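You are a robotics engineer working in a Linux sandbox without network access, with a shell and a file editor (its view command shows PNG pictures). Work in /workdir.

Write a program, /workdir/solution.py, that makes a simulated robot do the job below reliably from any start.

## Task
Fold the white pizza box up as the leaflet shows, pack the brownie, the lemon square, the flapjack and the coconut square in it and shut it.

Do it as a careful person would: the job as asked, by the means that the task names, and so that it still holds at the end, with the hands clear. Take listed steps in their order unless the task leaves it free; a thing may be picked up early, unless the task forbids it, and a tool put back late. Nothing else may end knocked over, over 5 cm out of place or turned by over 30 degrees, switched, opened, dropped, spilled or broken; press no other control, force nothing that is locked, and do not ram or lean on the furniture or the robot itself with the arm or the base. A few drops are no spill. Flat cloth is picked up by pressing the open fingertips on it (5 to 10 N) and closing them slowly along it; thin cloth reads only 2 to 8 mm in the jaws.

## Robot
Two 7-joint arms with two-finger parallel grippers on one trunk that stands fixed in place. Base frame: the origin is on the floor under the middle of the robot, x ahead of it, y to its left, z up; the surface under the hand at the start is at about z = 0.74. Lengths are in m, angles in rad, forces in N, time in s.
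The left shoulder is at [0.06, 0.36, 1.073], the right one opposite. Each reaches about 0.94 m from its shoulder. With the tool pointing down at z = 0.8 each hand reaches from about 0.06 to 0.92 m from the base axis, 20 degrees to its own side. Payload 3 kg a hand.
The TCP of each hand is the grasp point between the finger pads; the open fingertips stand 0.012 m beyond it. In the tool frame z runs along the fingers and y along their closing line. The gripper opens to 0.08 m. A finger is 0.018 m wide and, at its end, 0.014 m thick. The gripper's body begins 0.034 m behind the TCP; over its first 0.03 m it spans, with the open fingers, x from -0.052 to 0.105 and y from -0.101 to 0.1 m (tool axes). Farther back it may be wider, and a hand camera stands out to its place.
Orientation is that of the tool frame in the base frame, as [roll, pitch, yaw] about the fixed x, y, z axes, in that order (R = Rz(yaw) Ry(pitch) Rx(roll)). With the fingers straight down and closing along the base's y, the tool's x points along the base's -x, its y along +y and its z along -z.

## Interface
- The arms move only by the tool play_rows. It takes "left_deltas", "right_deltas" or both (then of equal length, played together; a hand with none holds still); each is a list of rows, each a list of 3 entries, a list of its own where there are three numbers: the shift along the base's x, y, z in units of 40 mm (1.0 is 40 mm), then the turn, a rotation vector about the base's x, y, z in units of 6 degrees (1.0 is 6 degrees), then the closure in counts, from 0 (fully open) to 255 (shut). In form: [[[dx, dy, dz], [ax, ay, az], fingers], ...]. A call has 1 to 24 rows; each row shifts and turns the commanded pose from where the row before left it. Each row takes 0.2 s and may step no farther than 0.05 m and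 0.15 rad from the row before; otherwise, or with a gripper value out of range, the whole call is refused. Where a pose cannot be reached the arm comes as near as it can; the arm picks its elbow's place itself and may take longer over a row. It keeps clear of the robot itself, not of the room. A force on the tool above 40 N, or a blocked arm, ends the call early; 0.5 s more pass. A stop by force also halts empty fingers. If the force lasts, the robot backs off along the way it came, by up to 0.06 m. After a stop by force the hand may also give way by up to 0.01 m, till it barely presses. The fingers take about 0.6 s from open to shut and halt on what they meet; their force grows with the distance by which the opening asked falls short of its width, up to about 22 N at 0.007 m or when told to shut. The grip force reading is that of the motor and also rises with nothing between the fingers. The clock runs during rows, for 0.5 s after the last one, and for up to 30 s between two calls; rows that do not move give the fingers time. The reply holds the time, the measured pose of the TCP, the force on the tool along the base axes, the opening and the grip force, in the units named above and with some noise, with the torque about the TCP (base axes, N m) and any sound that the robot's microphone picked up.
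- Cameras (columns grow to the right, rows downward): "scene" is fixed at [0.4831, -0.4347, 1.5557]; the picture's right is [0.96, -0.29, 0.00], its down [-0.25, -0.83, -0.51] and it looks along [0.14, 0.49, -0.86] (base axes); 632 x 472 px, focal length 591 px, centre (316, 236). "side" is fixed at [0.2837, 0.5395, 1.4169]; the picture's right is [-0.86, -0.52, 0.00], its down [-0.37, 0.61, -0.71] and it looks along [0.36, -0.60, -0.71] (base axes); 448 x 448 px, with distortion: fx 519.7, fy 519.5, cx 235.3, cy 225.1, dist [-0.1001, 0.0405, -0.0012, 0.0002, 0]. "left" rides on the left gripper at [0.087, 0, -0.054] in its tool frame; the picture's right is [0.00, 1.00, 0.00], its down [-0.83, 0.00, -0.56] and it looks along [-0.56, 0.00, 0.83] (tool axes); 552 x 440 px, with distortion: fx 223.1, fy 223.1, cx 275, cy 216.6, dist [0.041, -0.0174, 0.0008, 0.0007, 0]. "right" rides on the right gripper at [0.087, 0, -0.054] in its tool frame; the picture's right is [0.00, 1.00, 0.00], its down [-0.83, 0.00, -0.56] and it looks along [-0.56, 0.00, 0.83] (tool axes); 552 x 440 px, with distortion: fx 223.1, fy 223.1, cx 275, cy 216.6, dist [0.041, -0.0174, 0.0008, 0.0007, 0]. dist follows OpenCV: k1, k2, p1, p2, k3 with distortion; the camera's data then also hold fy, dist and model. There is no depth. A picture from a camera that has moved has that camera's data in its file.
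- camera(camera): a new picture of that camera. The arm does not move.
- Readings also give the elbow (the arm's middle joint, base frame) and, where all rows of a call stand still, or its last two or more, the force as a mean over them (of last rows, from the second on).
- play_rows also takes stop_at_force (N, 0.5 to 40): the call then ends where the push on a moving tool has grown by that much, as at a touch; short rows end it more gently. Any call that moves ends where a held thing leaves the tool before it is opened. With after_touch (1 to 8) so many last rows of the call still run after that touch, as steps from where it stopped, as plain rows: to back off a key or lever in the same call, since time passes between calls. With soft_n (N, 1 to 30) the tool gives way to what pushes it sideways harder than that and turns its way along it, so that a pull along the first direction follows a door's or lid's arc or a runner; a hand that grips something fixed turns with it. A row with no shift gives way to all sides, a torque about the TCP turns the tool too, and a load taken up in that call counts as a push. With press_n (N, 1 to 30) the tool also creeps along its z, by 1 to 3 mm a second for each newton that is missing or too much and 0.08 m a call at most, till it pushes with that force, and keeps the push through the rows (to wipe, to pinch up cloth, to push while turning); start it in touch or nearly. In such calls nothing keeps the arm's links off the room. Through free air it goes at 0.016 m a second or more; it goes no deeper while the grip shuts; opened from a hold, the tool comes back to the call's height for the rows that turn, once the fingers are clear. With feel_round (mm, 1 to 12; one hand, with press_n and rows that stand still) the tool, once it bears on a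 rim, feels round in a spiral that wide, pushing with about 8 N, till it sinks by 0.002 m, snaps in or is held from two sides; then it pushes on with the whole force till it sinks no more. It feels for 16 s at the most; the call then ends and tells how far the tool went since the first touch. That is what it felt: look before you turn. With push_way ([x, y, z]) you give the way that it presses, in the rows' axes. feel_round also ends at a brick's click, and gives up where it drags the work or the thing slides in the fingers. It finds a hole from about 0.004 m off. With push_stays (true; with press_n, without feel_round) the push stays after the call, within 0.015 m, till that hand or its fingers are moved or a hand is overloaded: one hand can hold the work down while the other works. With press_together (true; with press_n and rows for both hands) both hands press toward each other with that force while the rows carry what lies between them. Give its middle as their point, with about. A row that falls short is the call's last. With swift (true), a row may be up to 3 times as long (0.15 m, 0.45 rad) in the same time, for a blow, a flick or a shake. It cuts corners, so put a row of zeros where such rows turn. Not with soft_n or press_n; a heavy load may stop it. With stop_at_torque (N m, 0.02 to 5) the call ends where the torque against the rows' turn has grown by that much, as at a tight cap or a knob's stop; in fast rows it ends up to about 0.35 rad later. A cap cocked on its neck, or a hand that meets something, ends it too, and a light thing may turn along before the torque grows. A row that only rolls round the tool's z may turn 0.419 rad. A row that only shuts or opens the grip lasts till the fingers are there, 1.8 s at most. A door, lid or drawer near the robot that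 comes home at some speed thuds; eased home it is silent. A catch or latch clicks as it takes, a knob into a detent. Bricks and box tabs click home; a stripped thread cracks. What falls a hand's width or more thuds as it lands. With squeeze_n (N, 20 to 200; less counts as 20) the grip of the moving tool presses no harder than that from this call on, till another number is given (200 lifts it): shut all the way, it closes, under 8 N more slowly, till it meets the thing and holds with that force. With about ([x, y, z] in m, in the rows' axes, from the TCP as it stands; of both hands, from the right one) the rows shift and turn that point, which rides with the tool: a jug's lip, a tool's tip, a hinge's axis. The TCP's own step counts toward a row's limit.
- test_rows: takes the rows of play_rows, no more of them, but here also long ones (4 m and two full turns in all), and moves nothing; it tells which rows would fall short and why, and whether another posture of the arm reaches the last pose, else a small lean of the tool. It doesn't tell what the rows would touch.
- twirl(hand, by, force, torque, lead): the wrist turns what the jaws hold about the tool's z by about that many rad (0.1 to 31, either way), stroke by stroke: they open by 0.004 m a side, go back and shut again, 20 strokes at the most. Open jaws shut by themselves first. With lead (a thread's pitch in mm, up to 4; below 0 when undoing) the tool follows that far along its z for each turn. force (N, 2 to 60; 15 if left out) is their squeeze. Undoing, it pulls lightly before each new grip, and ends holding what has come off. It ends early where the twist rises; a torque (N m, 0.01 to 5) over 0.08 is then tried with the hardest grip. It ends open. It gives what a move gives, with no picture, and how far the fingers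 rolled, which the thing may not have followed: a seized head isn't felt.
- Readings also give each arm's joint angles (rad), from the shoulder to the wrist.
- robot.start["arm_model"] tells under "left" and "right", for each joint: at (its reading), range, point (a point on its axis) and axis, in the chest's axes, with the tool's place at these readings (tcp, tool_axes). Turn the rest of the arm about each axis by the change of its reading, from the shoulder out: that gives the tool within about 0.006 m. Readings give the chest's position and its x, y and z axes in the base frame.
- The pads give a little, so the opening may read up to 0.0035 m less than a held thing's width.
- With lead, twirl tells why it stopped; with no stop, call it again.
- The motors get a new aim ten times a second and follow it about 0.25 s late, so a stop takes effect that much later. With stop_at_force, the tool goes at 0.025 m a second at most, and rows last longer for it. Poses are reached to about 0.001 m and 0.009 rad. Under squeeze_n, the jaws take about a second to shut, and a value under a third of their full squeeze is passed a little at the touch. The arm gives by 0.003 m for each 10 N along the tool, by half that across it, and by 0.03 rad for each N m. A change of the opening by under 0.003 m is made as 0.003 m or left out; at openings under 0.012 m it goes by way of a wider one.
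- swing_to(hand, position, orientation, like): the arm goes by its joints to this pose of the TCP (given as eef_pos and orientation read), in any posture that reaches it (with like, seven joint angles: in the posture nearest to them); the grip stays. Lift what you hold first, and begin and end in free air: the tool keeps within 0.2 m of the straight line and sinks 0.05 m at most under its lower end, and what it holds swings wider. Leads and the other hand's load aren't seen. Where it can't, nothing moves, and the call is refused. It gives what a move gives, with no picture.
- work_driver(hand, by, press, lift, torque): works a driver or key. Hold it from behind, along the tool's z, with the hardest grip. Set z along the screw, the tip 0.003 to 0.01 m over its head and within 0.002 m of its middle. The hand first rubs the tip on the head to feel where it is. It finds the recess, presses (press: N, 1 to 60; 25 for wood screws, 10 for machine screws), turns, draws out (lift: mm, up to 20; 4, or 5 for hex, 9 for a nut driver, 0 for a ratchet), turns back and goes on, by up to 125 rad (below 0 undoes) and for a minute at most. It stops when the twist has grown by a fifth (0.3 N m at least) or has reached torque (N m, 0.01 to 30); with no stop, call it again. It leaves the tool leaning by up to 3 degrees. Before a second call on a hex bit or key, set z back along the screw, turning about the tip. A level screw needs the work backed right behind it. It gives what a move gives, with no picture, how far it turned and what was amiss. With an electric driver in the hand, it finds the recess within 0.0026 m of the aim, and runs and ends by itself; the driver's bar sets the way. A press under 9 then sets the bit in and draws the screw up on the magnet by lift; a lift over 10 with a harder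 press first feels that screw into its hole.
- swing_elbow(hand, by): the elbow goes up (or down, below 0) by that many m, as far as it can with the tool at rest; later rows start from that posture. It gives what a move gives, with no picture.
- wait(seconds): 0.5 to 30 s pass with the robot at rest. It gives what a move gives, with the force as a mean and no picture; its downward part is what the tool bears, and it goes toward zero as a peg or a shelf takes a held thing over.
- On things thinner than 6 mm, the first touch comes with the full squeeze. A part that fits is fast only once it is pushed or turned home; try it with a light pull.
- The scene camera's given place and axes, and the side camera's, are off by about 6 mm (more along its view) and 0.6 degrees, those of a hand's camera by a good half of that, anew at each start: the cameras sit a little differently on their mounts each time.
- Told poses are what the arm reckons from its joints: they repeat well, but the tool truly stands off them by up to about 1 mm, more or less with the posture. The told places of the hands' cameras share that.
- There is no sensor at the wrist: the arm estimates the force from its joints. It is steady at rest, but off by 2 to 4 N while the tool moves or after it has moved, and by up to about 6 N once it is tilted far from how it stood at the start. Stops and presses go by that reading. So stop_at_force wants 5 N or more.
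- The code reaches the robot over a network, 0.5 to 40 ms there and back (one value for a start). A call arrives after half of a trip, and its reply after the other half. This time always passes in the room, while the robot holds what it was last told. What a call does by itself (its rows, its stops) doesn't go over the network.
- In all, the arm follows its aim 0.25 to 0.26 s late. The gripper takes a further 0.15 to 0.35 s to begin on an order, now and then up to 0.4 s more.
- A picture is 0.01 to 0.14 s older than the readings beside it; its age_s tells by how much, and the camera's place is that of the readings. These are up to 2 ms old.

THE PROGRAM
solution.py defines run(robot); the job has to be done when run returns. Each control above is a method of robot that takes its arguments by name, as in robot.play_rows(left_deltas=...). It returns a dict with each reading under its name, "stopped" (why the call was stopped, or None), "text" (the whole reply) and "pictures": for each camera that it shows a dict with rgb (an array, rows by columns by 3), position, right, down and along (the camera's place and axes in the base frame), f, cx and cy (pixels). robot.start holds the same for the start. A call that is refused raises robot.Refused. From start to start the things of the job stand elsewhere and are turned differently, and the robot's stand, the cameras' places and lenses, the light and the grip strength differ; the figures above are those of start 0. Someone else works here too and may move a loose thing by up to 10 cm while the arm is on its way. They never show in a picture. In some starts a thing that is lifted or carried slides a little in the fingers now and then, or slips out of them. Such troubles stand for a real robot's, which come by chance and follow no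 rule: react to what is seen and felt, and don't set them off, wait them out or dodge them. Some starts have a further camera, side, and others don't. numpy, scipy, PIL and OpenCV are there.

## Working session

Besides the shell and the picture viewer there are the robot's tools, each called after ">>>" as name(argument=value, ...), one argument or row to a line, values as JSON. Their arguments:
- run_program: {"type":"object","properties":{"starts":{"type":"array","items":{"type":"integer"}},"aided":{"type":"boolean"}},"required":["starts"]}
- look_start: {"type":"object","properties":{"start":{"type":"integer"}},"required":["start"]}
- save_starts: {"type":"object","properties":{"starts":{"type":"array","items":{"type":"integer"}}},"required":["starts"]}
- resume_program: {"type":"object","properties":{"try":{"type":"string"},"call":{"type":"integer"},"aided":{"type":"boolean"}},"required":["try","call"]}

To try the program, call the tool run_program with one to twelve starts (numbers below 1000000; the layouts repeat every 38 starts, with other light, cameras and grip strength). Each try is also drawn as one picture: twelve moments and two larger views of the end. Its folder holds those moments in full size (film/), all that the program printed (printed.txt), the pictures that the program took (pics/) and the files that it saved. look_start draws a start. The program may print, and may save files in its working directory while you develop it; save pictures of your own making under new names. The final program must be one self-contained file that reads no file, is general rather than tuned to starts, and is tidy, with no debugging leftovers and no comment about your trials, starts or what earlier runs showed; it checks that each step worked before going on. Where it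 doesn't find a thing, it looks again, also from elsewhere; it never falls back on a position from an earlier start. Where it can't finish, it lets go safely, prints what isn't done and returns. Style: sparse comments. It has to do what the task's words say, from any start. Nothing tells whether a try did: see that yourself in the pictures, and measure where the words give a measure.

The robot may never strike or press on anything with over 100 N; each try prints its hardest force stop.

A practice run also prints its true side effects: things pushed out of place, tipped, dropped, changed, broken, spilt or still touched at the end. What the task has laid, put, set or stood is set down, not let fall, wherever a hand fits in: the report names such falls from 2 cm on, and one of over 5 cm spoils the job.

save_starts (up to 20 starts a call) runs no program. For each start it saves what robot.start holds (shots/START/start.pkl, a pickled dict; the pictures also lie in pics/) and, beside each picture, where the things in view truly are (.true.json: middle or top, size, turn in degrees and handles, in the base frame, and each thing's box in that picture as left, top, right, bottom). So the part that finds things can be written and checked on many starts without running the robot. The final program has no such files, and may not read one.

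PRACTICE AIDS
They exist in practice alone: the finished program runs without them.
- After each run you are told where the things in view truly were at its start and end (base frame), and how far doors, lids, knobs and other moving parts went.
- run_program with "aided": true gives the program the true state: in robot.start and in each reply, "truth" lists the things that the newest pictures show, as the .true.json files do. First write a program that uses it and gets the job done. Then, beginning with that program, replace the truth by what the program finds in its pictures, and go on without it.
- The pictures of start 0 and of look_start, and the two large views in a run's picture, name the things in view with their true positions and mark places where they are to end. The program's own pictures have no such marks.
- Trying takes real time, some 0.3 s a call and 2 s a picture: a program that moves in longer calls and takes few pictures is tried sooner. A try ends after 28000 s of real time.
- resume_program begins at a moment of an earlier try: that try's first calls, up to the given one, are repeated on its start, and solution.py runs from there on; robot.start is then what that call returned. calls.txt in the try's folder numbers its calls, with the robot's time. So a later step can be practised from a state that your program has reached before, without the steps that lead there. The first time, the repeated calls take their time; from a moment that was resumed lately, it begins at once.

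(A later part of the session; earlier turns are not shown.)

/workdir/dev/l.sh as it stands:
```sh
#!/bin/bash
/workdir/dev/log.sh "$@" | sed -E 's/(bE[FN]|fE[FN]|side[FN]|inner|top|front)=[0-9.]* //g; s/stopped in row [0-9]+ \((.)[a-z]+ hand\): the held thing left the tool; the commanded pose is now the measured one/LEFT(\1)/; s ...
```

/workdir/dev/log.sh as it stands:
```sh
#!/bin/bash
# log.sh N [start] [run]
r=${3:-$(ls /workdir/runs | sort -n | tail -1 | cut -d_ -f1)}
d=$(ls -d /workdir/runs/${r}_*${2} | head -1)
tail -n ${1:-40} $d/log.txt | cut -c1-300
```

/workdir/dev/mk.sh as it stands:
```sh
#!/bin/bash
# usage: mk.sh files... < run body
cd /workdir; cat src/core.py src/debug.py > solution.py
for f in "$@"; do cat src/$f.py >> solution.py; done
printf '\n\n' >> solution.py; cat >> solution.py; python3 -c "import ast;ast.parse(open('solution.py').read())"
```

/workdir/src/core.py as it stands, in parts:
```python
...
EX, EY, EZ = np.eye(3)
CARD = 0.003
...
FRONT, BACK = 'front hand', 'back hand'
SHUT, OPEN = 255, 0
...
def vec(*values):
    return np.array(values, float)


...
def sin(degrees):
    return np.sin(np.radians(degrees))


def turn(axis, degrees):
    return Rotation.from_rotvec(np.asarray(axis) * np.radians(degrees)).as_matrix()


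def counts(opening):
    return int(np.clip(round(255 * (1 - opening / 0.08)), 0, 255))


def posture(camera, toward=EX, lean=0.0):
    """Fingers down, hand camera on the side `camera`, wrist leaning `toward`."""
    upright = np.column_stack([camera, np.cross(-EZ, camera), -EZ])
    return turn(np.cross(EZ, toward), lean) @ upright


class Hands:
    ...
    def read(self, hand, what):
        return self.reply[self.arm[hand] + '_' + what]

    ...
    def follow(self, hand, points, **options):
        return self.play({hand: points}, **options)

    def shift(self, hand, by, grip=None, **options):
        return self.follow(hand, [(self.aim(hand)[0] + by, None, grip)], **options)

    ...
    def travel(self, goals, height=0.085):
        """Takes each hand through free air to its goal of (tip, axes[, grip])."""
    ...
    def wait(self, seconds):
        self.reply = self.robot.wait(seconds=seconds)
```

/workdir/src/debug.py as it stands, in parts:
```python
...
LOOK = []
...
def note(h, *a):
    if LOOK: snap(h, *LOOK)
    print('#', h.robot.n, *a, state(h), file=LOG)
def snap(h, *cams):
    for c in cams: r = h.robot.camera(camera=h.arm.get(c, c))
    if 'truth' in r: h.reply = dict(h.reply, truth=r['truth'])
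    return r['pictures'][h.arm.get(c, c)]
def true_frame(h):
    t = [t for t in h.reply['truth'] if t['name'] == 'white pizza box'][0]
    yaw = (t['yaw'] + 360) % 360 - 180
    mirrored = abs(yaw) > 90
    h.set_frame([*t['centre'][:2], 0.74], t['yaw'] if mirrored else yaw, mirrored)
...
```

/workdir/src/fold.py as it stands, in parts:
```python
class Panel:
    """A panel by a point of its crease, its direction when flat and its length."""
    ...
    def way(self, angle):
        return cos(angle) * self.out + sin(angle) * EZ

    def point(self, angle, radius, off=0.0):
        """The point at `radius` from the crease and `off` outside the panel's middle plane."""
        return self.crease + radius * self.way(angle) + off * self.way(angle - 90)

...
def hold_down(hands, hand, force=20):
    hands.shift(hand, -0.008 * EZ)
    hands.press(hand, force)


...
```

```bash
cd /workdir && cat solution.py | tail -20; ls runs | tail -5; dev/l.sh 80 29 034; ls runs/034_start29 runs/034_start29/film; ls start0/pics
```

```text
    hands.follow(BACK, [pose(angle) for angle in np.linspace(32, top, int(top / 10))])
    hands.wait(seconds)
    note(hands, 'pressed')
    hands.follow(BACK, [pose(angle, 0.003) for angle in (top - 25, 110, 80)] + [(pose(70, 0.003)[0] + 0.04 * EZ,)])
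    hands.follow(FRONT, [holder], step=0.01)
    note(hands, 'rest')


def fold_lid_edges(hands, wing_top=150, flap_top=172):
    tilt_lid(hands)
    fold_rim(hands, Panel(0.077, -0.266, EX, 0.04), wing_top, 1.5)
    fold_rim(hands, Panel(-0.077, -0.266, -EX, 0.04), wing_top, 1.5)
    fold_rim(hands, Panel(0.0, -0.2976, -EY, 0.04), flap_top, 2.5)


@guarded
def run(h):
    true_frame(h); LOOK.append(BACK)
    fold_lid_edges(h)
    snap(h,FRONT,'scene')
030_start29
031_start29
032_start29
033_start29
034_start29
1 144s tilt_lid/fold_lid_edges B[ -0.2 -318.4 9.5] e[-0.1 -0.4 0.1] F[ 0.3 0.1 -0.6] o49.9 (f z119.9 F[-2 0 -1]) box[0 0 2] 177 t0 
2 147s tilt_lid/fold_lid_edges F[ 0.2 -85.1 56.5] e[ 0.1 -0.3 -0.3] F[-0.5 0.4 0.9] o80.0 (b z9.6 F[ 0 -1 -1]) box[0 0 2] 177 t0 
3 148s hold_down/tilt_lid F[ 0.5 -85.2 49.3] e[ 0.3 -0.5 0.5] F[-1.9 -1.5 3.4] o79.8 (b z9.5 F[ 0 -1 -1]) box[0 0 1] 177 t0 
4 149s press/hold_down F[ 0.6 -85.3 48.4] e[ 2.7 -2. -0.3] F[-0.4 -2.6 17.9] o79.4 (b z9.7 F[ 0 -1 -1]) box[0 0 1] 177 t0 
5 151s lift_edge/tilt_lid B[ 0. -311.9 3.3] e[ 0. -3.2 2.3] F[-1.3 -6. 4.9] o51.3 (f z48.2 F[-1 -1 20]) box[0 0 1] 177 t0 
6 153s lift_edge/tilt_lid B[ -1. -237.3 179.4] e[-1. -0.5 0.4] F[-1.1 0.3 0. ] o49.9 (f z47.4 F[ 0 0 19]) box[1 2 1] 177 t0 lid=-1 
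# 7 lid lifted box[1 2 1] 177 t0 lid=-1 
8 154s tilt_lid/fold_lid_edges B[ -0.4 -319.1 77.5] e[-0.4 0.1 0.1] F[-0.6 1.2 0.4] o49.9 (f z47.4 F[-1 1 20]) box[1 2 1] 177 t0 flap=1 
# 9 lid rest box[1 2 1] 177 t0 flap=1 
10 158s fold_rim/fold_lid_edges B[ 91.5 -268. 21.9] e[ 0.1 -0.1 -0.1] F[ 0.3 1. -0.2] o74.1 F[ 0.7 -168.1 40.3] e[ 0.4 -0.1 0.1] F[-0.5 -0.9 -1.5] o55.9 box[0 2 1] 177 t0 flap=1 
11 159s fold_rim/fold_lid_edges B[ 73.4 -268. 22.8] e[ 0. -0.3 0.8] F[-0.4 0.4 -2.4] o74.1 (f z40.3 F[ 0 -1 -1]) box[0 2 1] 177 t0 flap=1 
# 12 parked box[0 2 1] 177 t0 flap=1 
13 160s fold_rim/fold_lid_edges F[ 1.2 -168.1 5.2] e[ 0.9 -0.1 5.1] F[-0.2 0.5 8.4] o55.7 (b z22.4 F[-1 1 -2]) box[0 2 2] 177 t0 flap=1 
14 162s press/fold_rim F[ 1.3 -168.2 4.9] e[ 3.1 -1.9 4.8] F[-2.4 1.8 24.5] o55.7 (b z21.8 F[ 0 0 -2]) box[0 2 2] 177 t0 flap=1 
# 15 flat box[0 2 2] 177 t0 flap=1 
16 166s fold_rim/fold_lid_edges B[ 12.8 -267.3 19.5] e[-0.5 -0.7 -0.2] F[-0.4 0.7 0.1] o74.1 (f z4.9 F[-3 3 27]) box[0 2 2] 177 t0 flap=1 
# 18 pressed box[0 2 2] 177 t0 flap=1 
19 169s fold_rim/fold_lid_edges B[ 54.6 -268.4 81.8] e[ 0.2 -0.9 -0.2] F[ 0.7 -0.9 -1.3] o74.1 (f z4.9 F[ 0 0 25]) box[0 2 2] 177 t0 flap=1 
20 171s fold_rim/fold_lid_edges F[ -0.9 -167.7 37.7] e[-0.9 0.3 -2.3] F[-0.2 -0.4 -0.4] o55.9 (b z81.1 F[ 0 -1 -1]) box[0 3 2] 177 t0 flap=1 
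# 21 rest box[0 3 2] 177 t0 flap=1 
22 173s fold_rim/fold_lid_edges B[ -91.7 -268.1 22. ] e[-0.1 -0.2 -0. ] F[-0.7 2.4 0.7] o74.1 F[ -1.2 -167.9 38.1] e[-0. -0. 0.] F[-1. -1.5 -0.1] o55.9 box[0 3 2] 177 t0 flap=1 
23 174s fold_rim/fold_lid_edges F[ 0.7 -168.3 40.2] e[ 0.4 -0.1 0.1] F[ 0.4 -0.6 -0.7] o55.9 (b z21.0 F[-1 2 0]) box[0 3 2] 177 t0 flap=1 
24 175s fold_rim/fold_lid_edges B[ -73.9 -268.1 21.4] e[-0.5 -0.3 -0.6] F[-1.3 0.9 0.2] o74.1 (f z40.0 F[ 1 0 -1]) box[0 3 2] 177 t0 flap=1 
# 25 parked box[0 3 2] 177 t0 flap=1 
26 177s fold_rim/fold_lid_edges F[ 1.9 -168.2 4.9] e[ 1.6 -0.1 4.8] F[-2.3 1.9 9.7] o55.9 (b z21.6 F[-1 1 0]) box[0 3 2] 177 t0 flap=1 
27 178s press/fold_rim F[ 2. -168.3 4.6] e[ 3.6 -1.8 4.5] F[-2.2 1.2 23.6] o55.9 (b z21.7 F[-1 1 0]) box[0 2 2] 177 t0 flap=1 
# 28 flat box[0 2 2] 177 t0 flap=1 
29 182s fold_rim/fold_lid_edges B[ -13. -267. 20.] e[ 0.3 -0.4 0.3] F[-0.1 0.2 -1.1] o74.1 (f z4.6 F[-3 1 25]) box[0 2 2] 177 t0 flap=1 
# 31 pressed box[0 2 2] 177 t0 flap=1 
32 185s fold_rim/fold_lid_edges B[ -55.2 -268.1 81.4] e[-0.8 -0.5 -0.5] F[-0.1 2.4 -0.8] o74.1 (f z4.6 F[-2 2 25]) box[0 2 2] 177 t0 flap=1 
33 186s fold_rim/fold_lid_edges F[ 0.2 -168. 39.1] e[ 0.2 0. -0.9] F[-0. -1.5 -0.2] o55.9 (b z81.8 F[-2 2 0]) box[-1 3 2] 177 t0 flap=1 
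# 34 rest box[-1 3 2] 177 t0 flap=1 
35 188s fold_rim/fold_lid_edges B[ -0.3 -355.3 6.2] e[-0.1 -0. -0.1] F[-1.1 1.3 -1.3] o49.9 F[ 0.1 -167.7 39. ] e[ 0. 0.2 -0.5] F[ 0.5 -1.4 -0.7] o55.9 box[-1 3 2] 177 t0 flap=1 
36 189s fold_rim/fold_lid_edges B[ -0.5 -336.8 6. ] e[-0.5 0.4 -0.4] F[-0.4 1.4 -0.2] o49.9 (f z38.9 F[ 0 -1 -1]) box[-1 3 2] 177 t0 flap=1 
# 37 parked box[-1 3 2] 177 t0 flap=1 
38 191s fold_rim/fold_lid_edges F[ 0.6 -168.6 4.9] e[ 0.6 -0.7 5.4] F[-1. 1.7 10.6] o56.4 (b z6.3 F[0 1 0]) box[-1 3 2] 177 t0 flap=1 
39 192s press/fold_rim F[ 0.7 -168.7 4.7] e[ 2.6 -2.4 5.2] F[-1.5 2. 23.6] o56.4 (b z6.5 F[-1 1 0]) box[-1 3 2] 177 t0 flap=1 
# 40 flat box[-1 3 2] 177 t0 flap=1 
41 196s fold_rim/fold_lid_edges B[ 0.1 -275.3 4.5] e[ 0.1 -0.2 1.9] F[-1.3 -0.1 3.1] o50.1 (f z4.6 F[-2 2 25]) box[-1 3 2] 177 t0 flap=1 
# 43 pressed box[-1 3 2] 177 t0 flap=1 
44 201s fold_rim/fold_lid_edges B[ 0.4 -319. 68.5] e[ 0.4 -0.1 0.2] F[-2.2 3.1 -2.3] o49.9 (f z4.6 F[-2 2 26]) box[-1 3 2] 177 t0 flap=1 
45 202s fold_rim/fold_lid_edges F[ 0.4 -168.4 39.4] e[ 0.4 -0.4 -0.6] F[-0.5 -0.3 -2.1] o55.9 (b z68.2 F[-2 2 -2]) box[-2 4 2] 176 t0 flap=1 
# 46 rest box[-2 4 2] 176 t0 flap=1 
# 49 end box[-2 4 2] 176 t0 flap=1 
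runs/034_start29:
calls.txt
film
film.png
log.txt
pics
printed.txt
solution.py

runs/034_start29/film:
00_139s.png
01_147s.png
02_147s.png
03_158s.png
04_168s.png
05_177s.png
06_177s.png
07_186s.png
08_199s.png
09_203s.png
10_203s.png
11_203s.png
000_left.json
000_left.png
000_right.json
000_right.png
000_scene.json
000_scene.png
000_side.json
000_side.png
```

View /workdir/start0/pics/000_scene.png

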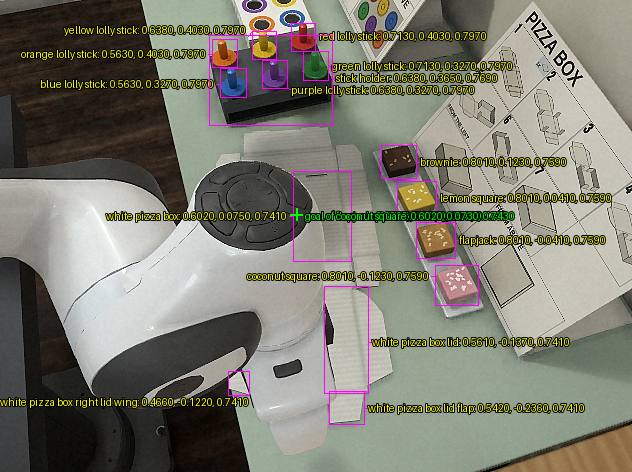

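```bash
cd /workdir
cp src/lid.py dev/lid_old.py
python3 - <<'EOF'
s=open('/workdir/src/lid.py').read()
new='''

def bend_rim(hands, panel, side, top=38):
    """Starts the fold of a wing or the flap: it is held flat while the box is swung up about its crease."""
    wing = abs(panel.out[0]) > 0.5
    lean = posture(-EY, panel.out, 15)
    foot = 0.0145 if wing else 0.0093
    stand = panel.crease + (0.023 - foot) * panel.out + (0.0095 + foot * sin(15)) * EZ
    grip = vec(side * 0.0822, -0.035, 0.028)
    hands.travel({BACK: (stand, lean, SHUT if wing else counts(0.05)), FRONT: (grip, posture(EY), counts(0.03))}, height=0.09)
    hold_down(hands, BACK, 26)
    hands.follow(FRONT, [(grip, None, SHUT)])
    note(hands, 'gripped')
    pivot = panel.crease + (0.006 * panel.out - CARD / 2 * EZ if wing else 0)
    axis = np.cross(EZ, panel.out)

    def pose(angle):
        return pivot + turn(axis, angle) @ (grip - pivot), turn(axis, angle if wing else angle / 3) @ posture(EY)

    angles = np.linspace(0, top, 11)
    hands.follow(FRONT, [pose(angle) for angle in angles])
    hands.wait(1.0)
    note(hands, 'bent')
    hands.follow(FRONT, [pose(angle) for angle in angles[::-1]])
    note(hands, 'down')
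    hands.shift(BACK, 0.04 * EZ, step=0.01)
    hands.follow(FRONT, [(grip, None, counts(0.04))])
    hands.shift(FRONT, 0.06 * EZ)
    note(hands, 'rest')


def fold_rim(hands, panel, top, seconds):
    """Folds a started wing or flap over, while the other hand holds the lid flat."""
    wing = abs(panel.out[0]) > 0.5
    aside = turn(EX, 8 if wing else 0)

    def pose(angle, gap=0.0):
        lean = np.interp(angle, [100, 160], [15, 5])
        corner = panel.point(angle, panel.length, CARD / 2) - 0.008 * panel.way(max(angle, 90 - lean))
        corner += (gap - np.interp(angle, [90, 130], [0.003, 0])) * panel.out - np.interp(angle, [100, 160], [0, 0.004]) * EZ
        corner[2] = max(corner[2], 0.002)
        reach = -0.037 if wing else 0.009
        return (corner + reach * aside @ panel.way(-lean), aside @ posture(-EY, panel.out, lean),
                counts(0.074 if wing else 0.05))

    holder = vec(0, -0.168, 0.014), posture(EY, EY, 15), counts(0.056)
    hands.travel({BACK: pose(10, 0.014), FRONT: holder}, height=0.09)
    hold_down(hands, FRONT, 26)
    hands.follow(BACK, [pose(10, 0.005), pose(10), pose(12, -0.001), pose(17, -0.001)] + [pose(angle) for angle in np.linspace(24, top, int(top / 10))])
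    hands.wait(seconds)
    note(hands, 'pressed')
    hands.follow(BACK, [pose(angle, 0.003) for angle in (top - 25, 110, 80)] + [(pose(70, 0.003)[0] + 0.04 * EZ,)])
    hands.follow(FRONT, [holder], step=0.01)
    note(hands, 'rest')


FAR_WING, NEAR_WING = Panel(0.077, -0.266, EX, 0.04), Panel(-0.077, -0.266, -EX, 0.04)
FLAP = Panel(0.0, -0.2976, -EY, 0.04)
'''
open('/workdir/src/lid.py','w').write(new)
EOF
dev/mk.sh fold lid <<'EOF'
@guarded
def run(h):
    true_frame(h); LOOK.append('scene')
    h.shift(BACK, 0.04*EZ)
    h.travel({BACK:(vec(0,-.27,.1),posture(-EY),SHUT)})
    bend_rim(h, Panel(-0.077, -0.24, -EX, 0.04), 1)
    true_frame(h)
    bend_rim(h, Panel(0.077, -0.24, EX, 0.04), -1)
    true_frame(h)
    bend_rim(h, FLAP, -1)
EOF
```

```text
(no output)
```

>>> resume_program(
  try="026_start29",
  call=108,
  aided=true,
)

```text
start 29: the program ran to its end; ended at 194 s after 47 calls; force stops 0; side effects: none; picture: runs/035_start29/film.png
truly, at the start (base frame, m): white pizza box middle [0.607, 0.027, 0.741], turned 179.0 degrees; brownie middle [0.798, 0.124, 0.759], turned -93.0 degrees; white pizza box inside top [0.607, 0.026, 0.743], turned 179.0 degrees; lemon square middle [0.795, 0.042, 0.759], turned -90.0 degrees; flapjack middle [0.793, -0.04, 0.759], turned -95.0 degrees; coconut square middle [0.79, -0.121, 0.759], turned -91.0 degrees; white pizza box lid middle [0.602, -0.189, 0.741], turned to 0.0 degrees (shut 90.0, open 0.0); blue lolly stick middle [0.563, 0.377, 0.797], turned -90.0 degrees; white pizza box lid flap middle [0.6, -0.29, 0.741], turned to 0.0 degrees (shut 90.0, open 0.0); purple lolly stick middle [0.638, 0.377, 0.797], turned -90.0 degrees; white pizza box left lid wing middle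 [0.698, -0.194, 0.741], turned to 0.0 degrees (shut 90.0, open 0.0); white pizza box right lid wing middle [0.506, -0.19, 0.741], turned to 0.0 degrees (shut 90.0, open 0.0); green lolly stick middle [0.713, 0.377, 0.797], turned -90.0 degrees; white pizza box back wall middle [0.604, -0.083, 0.741], turned to -0.0 degrees (shut 90.0, open 0.0); orange lolly stick middle [0.563, 0.453, 0.797], turned -90.0 degrees; yellow lolly stick middle [0.638, 0.453, 0.797], turned -90.0 degrees
truly, at the end (base frame, m): white pizza box middle [0.607, 0.026, 0.742], turned 177.0 degrees; brownie middle [0.798, 0.124, 0.759], turned -93.0 degrees; white pizza box inside top [0.607, 0.024, 0.743], turned 177.0 degrees; lemon square middle [0.795, 0.042, 0.759], turned -90.0 degrees; flapjack middle [0.793, -0.04, 0.759], turned -95.0 degrees; coconut square middle [0.79, -0.121, 0.759], turned -91.0 degrees; white pizza box lid flap middle [0.59, -0.29, 0.745], turned to 9.6 degrees (shut 90.0, open 0.0); white pizza box right side middle [0.525, 0.031, 0.766], turned to 88.7 degrees (shut 90.0, open 0.0); white pizza box right back ear middle [0.548, -0.054, 0.766], turned to 90.7 degrees (shut 90.0, open 0.0); white pizza box lid middle [0.596, -0.19, 0.741], turned to 0.0 degrees (shut 90.0, open 0.0); white pizza box right lid wing middle [0.5, -0.188, 0.744], turned to 8.5 degrees (shut 90.0, open 0.0); white pizza box right front ear middle [0.559, 0.112, 0.766], turned to 89.6 degrees (shut 90.0, open 0.0); white pizza box left lid wing middle [0.691, -0.198, 0.744], turned to 8.5 degrees (shut 90.0, open 0.0); white pizza box back wall middle [0.601, -0.084, 0.742], turned to -0.0 degrees (shut 90.0, open 0.0); white pizza box wall top middle [0.612, 0.11, 0.79], turned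 to 79.2 degrees (shut 90.0, open 0.0); white pizza box inner wall middle [0.611, 0.106, 0.767], turned to 99.8 degrees (shut 90.0, open 0.0)
truly, parts that move: white pizza box lid turns from 90 (shut) to 0 (open) degrees: 0 at the start, -9.1 to 1.6 on the way, 0 at the end; white pizza box lid flap turns from 90 (shut) to 0 (open) degrees: 0 at the start, -0.1 to 9.6 on the way, 9.6 at the end; white pizza box left lid wing turns from 90 (shut) to 0 (open) degrees: 0 at the start, -0.1 to 37 on the way, 8.5 at the end; white pizza box right lid wing turns from 90 (shut) to 0 (open) degrees: 0 at the start, -0.1 to 36.9 on the way, 8.5 at the end; white pizza box back wall turns from 90 (shut) to 0 (open) degrees: -0 at the start, -12.8 to 0.8 on the way, -0 at the end; white pizza box left back ear turns from 90 (shut) to 0 (open) degrees: 93 at the start, 93 to 93 on the way, 93 at the end; white pizza box right back ear turns from 90 (shut) to 0 (open) degrees: 90.7 at the start, 90.7 to 90.7 on the way, 90.7 at the end; white pizza box wall top turns from 90 (shut) to 0 (open) degrees: 79.3 at the start, 79.2 to 79.3 on the way, 79.2 at the end
```

```bash
cd /workdir && dev/l.sh 70 | grep -v '^[0-9]* [0-9]*s [a-z_/]* B\[.*F\[.*F\[.*F\[' ; dev/log.sh 1
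```

```text
1 141s B[ 4.2 -82.4 100.1] e[-0.6 -0.9 -0.5] F[ 1.4 0.6 -0.9] o80.0 (f z119.4 F[-1 0 -2]) box[0 0 2] 177 t0 
2 144s B[ -0.6 -269.4 100. ] e[-0.3 0.3 0. ] F[-0.5 0.4 -1.5] o0.0 (f z119.6 F[ 0 -1 0]) box[0 0 2] 177 t0 
4 148s bend_rim F[ 81.6 -34.7 27.9] e[-0.3 0.2 -0. ] F[-0.4 -1. -0.7] o29.9 (b z14.4 F[-1 0 0]) box[0 0 2] 177 t0 
5 148s hold_down/bend_rim B[ -86. -240.7 6.8] e[-0.3 -0.5 0.2] F[-1.4 -0.4 3.2] o0.0 (f z28.1 F[-1 -1 -1]) box[0 0 2] 177 t0 
6 150s press/hold_down B[ -86.7 -240.6 4.5] e[ 2.4 1. -2. ] F[ 7.4 1.5 24.2] o0.0 (f z28.3 F[ 0 -1 0]) box[0 1 2] 177 t0 
7 151s bend_rim F[ 82.1 -35.1 28.5] e[-0.1 -0.1 0.5] F[-1.3 -1.6 -1.1] o2.8 (b z4.5 F[ 8 2 25]) box[0 0 2] 177 t0 
# 8 gripped box[0 0 2] 177 t0 
9 154s bend_rim F[ 29.4 -34.8 124.5] e[-0.6 0.2 0.7] F[-2.3 -1.7 -2.7] o2.8 (b z5.1 F[ 6 3 27]) box[-19 0 53] 177 t38 wingN=37 lid=1 back=-2 
# 11 bent box[-19 0 53] 177 t38 wingN=37 lid=1 back=-2 
12 158s bend_rim F[ 81.5 -34.9 29.4] e[-0.7 0.1 1.4] F[-2.1 -1.5 1.1] o2.8 (b z4.3 F[ 5 3 26]) box[0 0 2] 177 t0 
# 13 down box[0 0 2] 177 t0 
14 160s bend_rim B[ -88.7 -242.4 35.1] e[ 0.4 -0.8 4.9] F[-1.4 1. -0.2] o0.0 (f z29.2 F[1 0 3]) box[0 0 1] 177 t0 wingN=8 
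15 161s bend_rim F[ 81.7 -34.5 27.9] e[-0.5 0.5 -0.1] F[ 0.1 -1.3 -0.6] o39.8 (b z35.1 F[-1 1 0]) box[0 0 1] 177 t0 wingN=8 
16 162s bend_rim F[ 81.8 -34.7 87.6] e[-0.4 0.3 -0.4] F[-1.4 -2.4 -0.4] o39.8 (b z35.0 F[ 0 0 -1]) box[0 0 1] 177 t0 wingN=8 
# 17 rest box[0 0 1] 177 t0 wingN=8 
19 165s bend_rim B[ 85.7 -239.1 15.6] e[ 0. -0. -0.] F[-0. 0.4 -1. ] o0.0 (f z28.6 F[1 1 0]) box[0 0 1] 177 t0 
20 166s hold_down/bend_rim B[ 85.5 -239.2 7.6] e[-0.2 -0.1 -0. ] F[-0.6 -0. -0.2] o0.0 (f z28.5 F[1 1 0]) box[0 0 2] 177 t0 
21 167s press/hold_down B[ 85.4 -239.4 4.5] e[ 3.8 0.9 -3.1] F[-0.9 1.1 20.7] o0.0 (f z28.8 F[1 1 0]) box[0 0 2] 177 t0 
22 168s bend_rim F[-82.7 -34.3 29. ] e[-0.5 0.7 1. ] F[0.4 1.8 0.9] o2.8 (b z4.2 F[-3 0 26]) box[0 0 2] 177 t0 
# 23 gripped box[0 0 2] 177 t0 
24 171s bend_rim F[-31. -34.6 124.1] e[-1.1 0.4 0.3] F[-0.8 -0.7 -3. ] o2.8 (b z4.9 F[-3 1 28]) box[18 0 52] 177 t37 wingF=37 lid=2 back=-2 
# 26 bent box[18 0 52] 177 t38 wingF=37 lid=1 back=-2 
27 175s bend_rim F[-81.9 -34.5 29.5] e[0.3 0.5 1.5] F[-1.4 1.7 4. ] o2.8 (b z4.3 F[-2 1 25]) box[0 0 2] 177 t0 
# 28 down box[0 0 2] 177 t0 
29 176s bend_rim B[ 81.2 -240.5 30.6] e[-0.5 -0.3 0.4] F[-0.8 -0.1 -1.1] o0.0 (f z29.5 F[ 1 -1 2]) box[ 0 -1 2] 177 t0 wingF=8 
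30 177s bend_rim F[-82.2 -34.9 27.7] e[-0. 0.1 -0.3] F[-0.4 -0.6 -0.3] o39.8 (b z30.5 F[-1 0 -1]) box[ 0 -1 1] 177 t0 wingF=8 
31 178s bend_rim F[-82.4 -34.8 87.9] e[-0.2 0.2 -0.1] F[ 0.2 -1.3 -1.2] o39.8 (b z30.4 F[-1 -1 -1]) box[ 0 -1 1] 177 t0 wingF=8 
# 32 rest box[ 0 -1 1] 177 t0 wingF=8 
34 181s hold_down/bend_rim B[ 0.2 -312. 6.6] e[ 0.4 -0.5 0.8] F[0.1 0.9 0.3] o49.9 (f z28.1 F[-1 0 0]) box[0 0 1] 177 t0 wingF=8 wingN=8 
35 182s press/hold_down B[ 0.1 -311.9 5.3] e[ 4.3 0.4 -0.5] F[ 2. 4.6 24.1] o49.9 (f z28.3 F[-1 -1 0]) box[0 0 2] 177 t0 wingF=8 wingN=8 
36 183s bend_rim F[-82.3 -35. 28.7] e[-0.1 -0. 0.7] F[-0.6 -1.4 -0.1] o2.8 (b z5.3 F[ 2 3 26]) box[0 0 2] 177 t0 wingF=8 wingN=8 
# 37 gripped box[0 0 2] 177 t0 wingF=8 wingN=8 
38 186s bend_rim F[ -82.2 -105.2 184.9] e[-0. 1.7 0.9] F[-1.1 3.6 1.4] o2.8 (b z5.2 F[ 3 3 26]) box[ 0 -60 174] 177 t22 lid=-9 back=-13 wingF=8 wingN=8 
# 40 bent box[ 0 -60 174] 177 t22 lid=-9 back=-13 wingF=8 wingN=8 
41 190s bend_rim F[-82.4 -36.1 29.1] e[-0.2 -1.1 1.1] F[-1.6 -3. 1.2] o2.8 (b z5.3 F[ 3 3 26]) box[0 0 2] 177 t1 back=1 wingF=8 wingN=8 
# 42 down box[0 0 2] 177 t1 back=1 wingF=8 wingN=8 
43 192s bend_rim B[ -4.6 -312.9 33. ] e[-0.4 -0.6 2. ] F[-0.3 2.3 -0.5] o49.9 (f z29.1 F[ 0 -1 3]) box[0 1 2] 177 t1 back=1 wingN=8 wingF=8 
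44 193s bend_rim F[-82. -34.9 28.1] e[0.2 0.1 0.1] F[ 0.4 -0.5 -0.1] o39.8 (b z33.0 F[0 2 0]) box[0 1 2] 177 t0 wingN=8 wingF=8 
45 194s bend_rim F[-82.3 -35. 87. ] e[-0.1 0. -1. ] F[ 0. -0.1 -1.4] o39.8 (b z32.9 F[-1 1 -1]) box[0 1 2] 177 t0 wingN=8 wingF=8 
# 46 rest box[0 1 2] 177 t0 wingN=8 wingF=8 
# 47 end box[0 1 2] 177 t0 wingN=8 wingF=8 
# 47 end box[0 1 2] 177 t0 sideN=89 bEN=91 wingN=8 fEN=90 wingF=8 top=79 inner=100 bEF=93 
```

```bash
cd /workdir && python3 - <<'EOF'
s=open('/workdir/src/lid.py').read()
old=s[s.index("    hands.follow(FRONT, [pose(angle) for angle in angles[::-1]])"):s.index("def fold_rim")]
new='''    hands.follow(FRONT, [pose(angle) for angle in np.linspace(top, 18, 4)])
    hands.shift(BACK, 0.04 * EZ, step=0.01)
    note(hands, 'let go')
    hands.follow(FRONT, [pose(angle) for angle in (13, 8, 4, 1, 0)] + [(grip, None, counts(0.04))])
    hands.shift(FRONT, 0.06 * EZ)
    note(hands, 'rest')


'''
s=s.replace(old,new).replace("angle if wing else angle / 3","angle if wing else angle / 2")
open('/workdir/src/lid.py','w').write(s)
EOF
dev/mk.sh fold lid <<'EOF'
@guarded
def run(h):
    true_frame(h); LOOK.append('scene')
    h.shift(BACK, 0.04*EZ)
    h.travel({BACK:(vec(0,-.27,.1),posture(-EY),SHUT)})
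    bend_rim(h, Panel(-0.077, -0.24, -EX, 0.04), 1)
    true_frame(h)
    bend_rim(h, Panel(0.077, -0.24, EX, 0.04), -1)
    true_frame(h)
    bend_rim(h, FLAP, -1)
    true_frame(h)
    fold_rim(h, FLAP, 172, 2.5)
    true_frame(h)
    fold_rim(h, NEAR_WING, 165, 2.0)
    true_frame(h)
    fold_rim(h, FAR_WING, 165, 2.0)
EOF
```

```text
(no output)
```

>>> resume_program(
  try="026_start29",
  call=108,
  aided=true,
)

```text
start 29: the program ran to its end; ended at 199 s after 53 calls; force stops 1, the hardest at 40 N; side effects: bake box lid is still touched; picture: runs/036_start29/film.png
truly, at the start (base frame, m): white pizza box middle [0.607, 0.027, 0.741], turned 179.0 degrees; brownie middle [0.798, 0.124, 0.759], turned -93.0 degrees; white pizza box inside top [0.607, 0.026, 0.743], turned 179.0 degrees; lemon square middle [0.795, 0.042, 0.759], turned -90.0 degrees; flapjack middle [0.793, -0.04, 0.759], turned -95.0 degrees; coconut square middle [0.79, -0.121, 0.759], turned -91.0 degrees; white pizza box lid middle [0.602, -0.189, 0.741], turned to 0.0 degrees (shut 90.0, open 0.0); blue lolly stick middle [0.563, 0.377, 0.797], turned -90.0 degrees; white pizza box lid flap middle [0.6, -0.29, 0.741], turned to 0.0 degrees (shut 90.0, open 0.0); purple lolly stick middle [0.638, 0.377, 0.797], turned -90.0 degrees; white pizza box left lid wing middle [0.698, -0.194, 0.741], turned to 0.0 degrees (shut 90.0, open 0.0); white pizza box right lid wing middle [0.506, -0.19, 0.741], turned to 0.0 degrees (shut 90.0, open 0.0); green lolly stick middle [0.713, 0.377, 0.797], turned -90.0 degrees; white pizza box back wall middle [0.604, -0.083, 0.741], turned to -0.0 degrees (shut 90.0, open 0.0); orange lolly stick middle [0.563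, 0.453, 0.797], turned -90.0 degrees; yellow lolly stick middle [0.638, 0.453, 0.797], turned -90.0 degrees
truly, at the end (base frame, m): white pizza box middle [0.608, 0.029, 0.742], turned 177.0 degrees; brownie middle [0.798, 0.124, 0.759], turned -93.0 degrees; white pizza box inside top [0.608, 0.028, 0.743], turned 177.0 degrees; lemon square middle [0.795, 0.042, 0.759], turned -90.0 degrees; flapjack middle [0.793, -0.04, 0.759], turned -95.0 degrees; coconut square middle [0.79, -0.121, 0.759], turned -91.0 degrees; white pizza box lid flap middle [0.593, -0.286, 0.747], turned to 17.6 degrees (shut 90.0, open 0.0); white pizza box lid middle [0.598, -0.187, 0.741], turned to 0.0 degrees (shut 90.0, open 0.0); white pizza box back wall middle [0.603, -0.081, 0.741], turned to -0.0 degrees (shut 90.0, open 0.0); white pizza box right back ear middle [0.55, -0.051, 0.766], turned to 90.6 degrees (shut 90.0, open 0.0); white pizza box left back ear middle [0.66, -0.055, 0.766], turned to 92.9 degrees (shut 90.0, open 0.0); white pizza box right lid wing middle [0.503, -0.185, 0.747], turned to 17.0 degrees (shut 90.0, open 0.0); white pizza box left lid wing middle [0.693, -0.194, 0.747], turned to 17.0 degrees (shut 90.0, open 0.0); white pizza box right side middle [0.526, 0.033, 0.766], turned to 88.7 degrees (shut 90.0, open 0.0); white pizza box left side middle [0.69, 0.026, 0.766], turned to 88.6 degrees (shut 90.0, open 0.0); narrow platter middle [0.794, 0.001, 0.744], turned -92.0 degrees
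truly, parts that move: white pizza box lid turns from 90 (shut) to 0 (open) degrees: 0 at the start, -6.3 to 1.6 on the way, 0 at the end; white pizza box lid flap turns from 90 (shut) to 0 (open) degrees: 0 at the start, -0.1 to 17.6 on the way, 17.6 at the end; white pizza box left lid wing turns from 90 (shut) to 0 (open) degrees: 0 at the start, -0.1 to 37.1 on the way, 17 at the end; white pizza box right lid wing turns from 90 (shut) to 0 (open) degrees: 0 at the start, -0.1 to 37 on the way, 17 at the end; white pizza box back wall turns from 90 (shut) to 0 (open) degrees: -0 at the start, -10.4 to 0.5 on the way, -0 at the end; white pizza box left back ear turns from 90 (shut) to 0 (open) degrees: 93 at the start, 92.9 to 93 on the way, 92.9 at the end; white pizza box right back ear turns from 90 (shut) to 0 (open) degrees: 90.7 at the start, 90.6 to 90.7 on the way, 90.6 at the end; white pizza box wall top turns from 90 (shut) to 0 (open) degrees: 79.3 at the start, 79.2 to 79.3 on the way, 79.2 at the end
<run_path>.Trouble: stopped in row 3 (right hand): the force on the tool passed its limit at 40 N (the readings are from after the stop); the commanded pose is now the measured one
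```

```bash
cd /workdir && dev/l.sh 200 | grep -E '^#|fold_rim|Trouble' | tail -48
```

```text
# 8 gripped box[0 1 2] 177 t0 
# 11 bent box[-19 1 53] 177 t38 wingN=37 lid=2 back=-2 
# 14 let go box[-4 1 27] 177 t18 wingN=17 
# 17 rest box[0 0 1] 177 t0 wingN=17 
# 23 gripped box[0 0 2] 177 t0 
# 26 bent box[18 0 53] 177 t38 wingF=37 lid=2 back=-2 
# 29 let go box[ 4 0 27] 177 t18 wingF=18 
# 32 rest box[0 1 2] 177 t0 wingF=17 
# 38 gripped box[0 0 2] 177 t0 wingN=17 wingF=17 
# 41 bent box[ -1 -60 177] 177 t26 lid=-6 back=-10 wingN=17 wingF=17 
# 44 let go box[ 0 -12 91] 177 t18 wingN=17 wingF=17 
# 47 rest box[1 3 2] 177 t0 wingN=17 wingF=17 
48 196s fold_rim B[ -0.2 -355.1 3.2] e[-0. 0. 0.] F[-2.8 1.6 3.6] o49.7 F[ 0.8 -168.5 15.4] e[-0. 0. -0.] F[ 1.2 -0. -1.1] o55.9 box[0 0 2] 177 t0 wingF=17 wingN=17 
49 197s fold_rim B[ -0.1 -355.1 3.1] e[-0. 0. 0.] F[-7.4 0.7 10.9] o49.5 F[ -0.7 -167.6 13.2] e[-0.4 0.2 -0.4] F[-1.2 -1. -1.3] o55.9 box[0 0 2] 177 t0 wingN=17 wingF=17 
50 197s hold_down/fold_rim F[ -0.8 -167.2 5.1] e[-0.5 0.6 -0.5] F[-0.9 -0.4 0.9] o55.7 (b z3.1 F[-8 1 11]) box[0 0 2] 177 t0 wingN=17 wingF=17 
52 199s fold_rim B[ 2.3 -353.7 3. ] e[0. 0. 0.] F[ 0.1 1.4 -1. ] o49.9 (f z5.1 F[0 1 4]) stopped in row 3 (right hand): the force on the tool passed its limit at 40 N (the readings are from after the stop); the commanded
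[('471', 'run'), ('448', 'fold_rim'), ('167', 'follow'), ('143', 'play')] <run_path>.Trouble: stopped in row 3 (right hand): the force on the tool passed its limit at 40 N (the readings are from after the stop); the comm
# 53 end box[0 0 2] 177 t0 flap=18 wingN=17 wingF=17 
```

```bash
cd /workdir && python3 - <<'EOF'
s=open('/workdir/src/lid.py').read()
s=s.replace("lean = np.interp(angle, [100, 160], [15, 5])","lean = np.interp(angle, [20, 50, 100, 160], [8, 15, 15, 5])")
s=s.replace("corner[2] = max(corner[2], 0.002)","corner[2] = max(corner[2], 0.002 + 0.018 * sin(lean))")
s=s.replace("pose(10, 0.014)","pose(17, 0.014)").replace("[pose(10, 0.005), pose(10), pose(12, -0.001), pose(17, -0.001)] + [pose(angle) for angle in np.linspace(24,","[pose(17, 0.005), pose(17), pose(21, -0.001)] + [pose(angle) for angle in np.linspace(27,")
open('/workdir/src/lid.py','w').write(s)
EOF
dev/mk.sh fold lid <<'EOF'
@guarded
def run(h):
    true_frame(h); LOOK.append('scene'); snap(h,'scene'); true_frame(h)
    fold_rim(h, FLAP, 172, 2.5)
    true_frame(h)
    fold_rim(h, NEAR_WING, 165, 2.0)
    true_frame(h)
    fold_rim(h, FAR_WING, 165, 2.0)
    h.travel({BACK:(vec(-.05,-.36,.2),posture(-EY)), FRONT:(vec(0,.2,.2),posture(EY))})
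    snap(h,'side')
EOF
```

```text
(no output)
```

>>> resume_program(
  try="036_start29",
  call=155,
  aided=true,
)

```text
start 29: the program ran to its end; ended at 241 s after 34 calls; force stops 0; side effects: none; picture: runs/037_start29/film.png
truly, at the start (base frame, m): white pizza box middle [0.607, 0.027, 0.741], turned 179.0 degrees; brownie middle [0.798, 0.124, 0.759], turned -93.0 degrees; white pizza box inside top [0.607, 0.026, 0.743], turned 179.0 degrees; lemon square middle [0.795, 0.042, 0.759], turned -90.0 degrees; flapjack middle [0.793, -0.04, 0.759], turned -95.0 degrees; coconut square middle [0.79, -0.121, 0.759], turned -91.0 degrees; white pizza box lid middle [0.602, -0.189, 0.741], turned to 0.0 degrees (shut 90.0, open 0.0); blue lolly stick middle [0.563, 0.377, 0.797], turned -90.0 degrees; white pizza box lid flap middle [0.6, -0.29, 0.741], turned to 0.0 degrees (shut 90.0, open 0.0); purple lolly stick middle [0.638, 0.377, 0.797], turned -90.0 degrees; white pizza box left lid wing middle [0.698, -0.194, 0.741], turned to 0.0 degrees (shut 90.0, open 0.0); white pizza box right lid wing middle [0.506, -0.19, 0.741], turned to 0.0 degrees (shut 90.0, open 0.0); green lolly stick middle [0.713, 0.377, 0.797], turned -90.0 degrees; white pizza box back wall middle [0.604, -0.083, 0.741], turned to -0.0 degrees (shut 90.0, open 0.0); orange lolly stick middle [0.563, 0.453, 0.797], turned -90.0 degrees; yellow lolly stick middle [0.638, 0.453, 0.797], turned -90.0 degrees
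truly, at the end (base frame, m): white pizza box middle [0.606, 0.032, 0.742], turned 177.0 degrees; brownie middle [0.798, 0.124, 0.759], turned -93.0 degrees; white pizza box inside top [0.606, 0.031, 0.743], turned 177.0 degrees; lemon square middle [0.795, 0.042, 0.759], turned -90.0 degrees; flapjack middle [0.793, -0.04, 0.759], turned -95.0 degrees; coconut square middle [0.79, -0.121, 0.759], turned -91.0 degrees; white pizza box wall top middle [0.611, 0.116, 0.79], turned to 79.2 degrees (shut 90.0, open 0.0); purple lolly stick middle [0.639, 0.38, 0.797], turned -90.0 degrees; white pizza box lid flap middle [0.589, -0.262, 0.761], turned to 97.9 degrees (shut 90.0, open 0.0); blue lolly stick middle [0.564, 0.379, 0.797], turned -90.0 degrees; white pizza box front wall middle [0.611, 0.119, 0.766], turned to 89.5 degrees (shut 90.0, open 0.0); white pizza box inner wall middle [0.61, 0.112, 0.767], turned to 99.8 degrees (shut 90.0, open 0.0); white pizza box right front ear middle [0.558, 0.119, 0.766], turned to 89.9 degrees (shut 90.0, open 0.0); white pizza box left front ear middle [0.663, 0.113, 0.766], turned to 89.9 degrees (shut 90.0, open 0.0); green lolly stick middle [0.713, 0.379, 0.797], turned -90.0 degrees; white pizza box right lid wing middle [0.518, -0.182, 0.76], turned to 94.2 degrees (shut 90.0, open 0.0)
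truly, parts that move: white pizza box lid turns from 90 (shut) to 0 (open) degrees: 0 at the start, -6.3 to 1.6 on the way, 0 at the end; white pizza box lid flap turns from 90 (shut) to 0 (open) degrees: 0 at the start, -0.1 to 172 on the way, 97.9 at the end; white pizza box left lid wing turns from 90 (shut) to 0 (open) degrees: 0 at the start, -0.1 to 171 on the way, 95.7 at the end; white pizza box right lid wing turns from 90 (shut) to 0 (open) degrees: 0 at the start, -0.1 to 168.3 on the way, 94.2 at the end; white pizza box back wall turns from 90 (shut) to 0 (open) degrees: -0 at the start, -10.4 to 0.5 on the way, -0 at the end; white pizza box left back ear turns from 90 (shut) to 0 (open) degrees: 93 at the start, 92.9 to 93 on the way, 92.9 at the end; white pizza box right back ear turns from 90 (shut) to 0 (open) degrees: 90.7 at the start, 90.6 to 90.7 on the way, 90.6 at the end; white pizza box wall top turns from 90 (shut) to 0 (open) degrees: 79.3 at the start, 79.2 to 79.3 on the way, 79.2 at the end
```

```bash
cd /workdir && dev/l.sh 200 | grep -E '^#|fold_rim|Trouble' | tail -48; python3 dev/last.py - 3 : - 500
```

```text
2 196s fold_rim B[ -0.1 -355.6 3.1] e[-0. -0.2 -0.1] F[-1.4 1.3 -0.9] o49.9 F[ -0.1 -168.7 14.3] e[-0. -0.4 0.2] F[ 0.3 0.7 -1.3] o55.9 box[0 0 2] 177 t0 wingN=17 wingF=17 
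3 197s hold_down/fold_rim F[ -0. -168.1 6.3] e[0. 0.2 0.2] F[-0.1 -1.6 -0.5] o55.9 (b z3.0 F[-1 2 -1]) box[0 0 2] 177 t0 wingN=17 wingF=17 
5 202s fold_rim B[ 0.5 -276.9 6.7] e[ 0.5 -1.8 4. ] F[-2.5 -5.1 9.6] o49.9 (f z4.6 F[-1 -1 24]) box[0 0 2] 177 t0 wingN=17 wingF=17 
# 7 pressed box[0 0 2] 177 t0 flap=172 wingN=17 wingF=17 
8 207s fold_rim B[ -0.4 -319.8 68.8] e[-0.4 -0.5 0.3] F[-0.3 0.7 -0.7] o49.9 (f z4.6 F[-1 -1 25]) box[0 0 2] 177 t0 flap=98 wingN=17 wingF=17 
9 208s fold_rim F[ 0.2 -168.1 11.5] e[ 0.2 -0.1 -2.5] F[-0.7 -0.5 -1. ] o55.9 (b z68.7 F[-1 1 0]) box[-1 1 2] 177 t0 flap=98 wingF=17 wingN=17 
# 10 rest box[-1 1 2] 177 t0 flap=98 wingF=17 wingN=17 
11 210s fold_rim B[ -88.9 -266.9 9.9] e[ 0. -0.1 0.2] F[-0.9 0.9 -0.2] o73.8 F[ 0.3 -168.3 12.5] e[-0. 0. -0.] F[-0.8 0.6 -0.8] o55.9 box[0 0 2] 177 t0 wingN=17 flap=98 wingF=17 
12 210s fold_rim F[ 0.3 -167.8 13.4] e[ 0.1 0.1 -0.3] F[ 0.4 0. -1.1] o55.9 (b z9.6 F[-1 1 0]) box[0 0 2] 177 t0 wingN=17 flap=98 wingF=17 
13 211s hold_down/fold_rim F[ 0.3 -167.8 5.4] e[ 0.1 0.1 -0.3] F[-0.7 -0. 1.5] o55.7 (b z9.6 F[-1 1 0]) box[0 0 2] 177 t0 wingN=17 flap=98 wingF=17 
15 217s fold_rim B[ -9.7 -266.1 13.2] e[-0.1 0.4 2.7] F[-2.8 1.4 5.6] o74.3 (f z4.9 F[-1 -1 27]) box[0 0 2] 178 t0 flap=98 wingN=168 wingF=17 
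# 17 pressed box[0 0 2] 178 t0 flap=98 wingN=168 wingF=17 
18 220s fold_rim B[ -55.2 -268.4 80.4] e[-1. -1.1 0.1] F[-1.2 2.2 -1.2] o73.8 (f z4.9 F[-1 -1 27]) box[0 0 2] 178 t0 wingN=94 flap=98 wingF=17 
19 222s fold_rim F[ -0.6 -167.9 12.1] e[-0.6 0.1 -1.9] F[-0.3 0.3 -0.4] o55.9 (b z80.2 F[0 1 0]) box[-1 1 1] 177 t0 wingN=94 flap=98 wingF=17 
# 20 rest box[-1 1 1] 177 t0 wingN=94 flap=98 wingF=17 
21 224s fold_rim B[ 88.1 -266.6 9.4] e[-0.4 0.1 -0.1] F[-0.7 -0. 0. ] o73.8 F[ -1. -167.5 12.2] e[-0. -0. 0.] F[-1. -1.1 -0.6] o55.9 box[0 0 1] 177 t0 wingF=17 flap=98 wingN=94 
22 224s fold_rim F[ 1.3 -168.9 14.1] e[-0. -0. 0.] F[-0.6 -1. -1.3] o55.9 (b z9.5 F[-1 0 0]) box[0 0 1] 177 t0 wingF=17 flap=98 wingN=94 
23 225s hold_down/fold_rim F[ 0.8 -168.2 6.1] e[-0.4 0.7 -0. ] F[-0.4 0.2 0.7] o55.9 (b z9.5 F[-1 0 0]) box[0 0 1] 177 t0 wingF=17 flap=98 wingN=94 
25 230s fold_rim B[ 10. -266.9 12.3] e[ 0.4 -0.4 1.9] F[2.3 0.8 2.8] o74.3 (f z4.7 F[-2 -1 27]) box[ 1 -1 2] 177 t0 flap=98 wingF=171 wingN=94 
# 27 pressed box[ 1 -1 2] 177 t0 flap=98 wingF=171 wingN=94 
28 235s fold_rim B[ 53.8 -267.6 79.9] e[-0.5 -0.2 -0.4] F[ 0.4 2.4 -1.3] o73.8 (f z4.7 F[-2 -1 26]) box[ 1 -1 2] 177 t0 wingF=96 wingN=94 flap=98 
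29 236s fold_rim F[ -0.5 -167.2 12. ] e[-0.5 0.8 -2. ] F[ 0.2 -0.9 -1.1] o55.9 (b z79.4 F[ 1 1 -1]) box[0 0 2] 177 t0 wingF=96 flap=98 wingN=94 
# 30 rest box[0 0 2] 177 t0 wingF=96 flap=98 wingN=94 
# 34 end box[0 0 2] 177 t0 flap=98 wingN=94 
```

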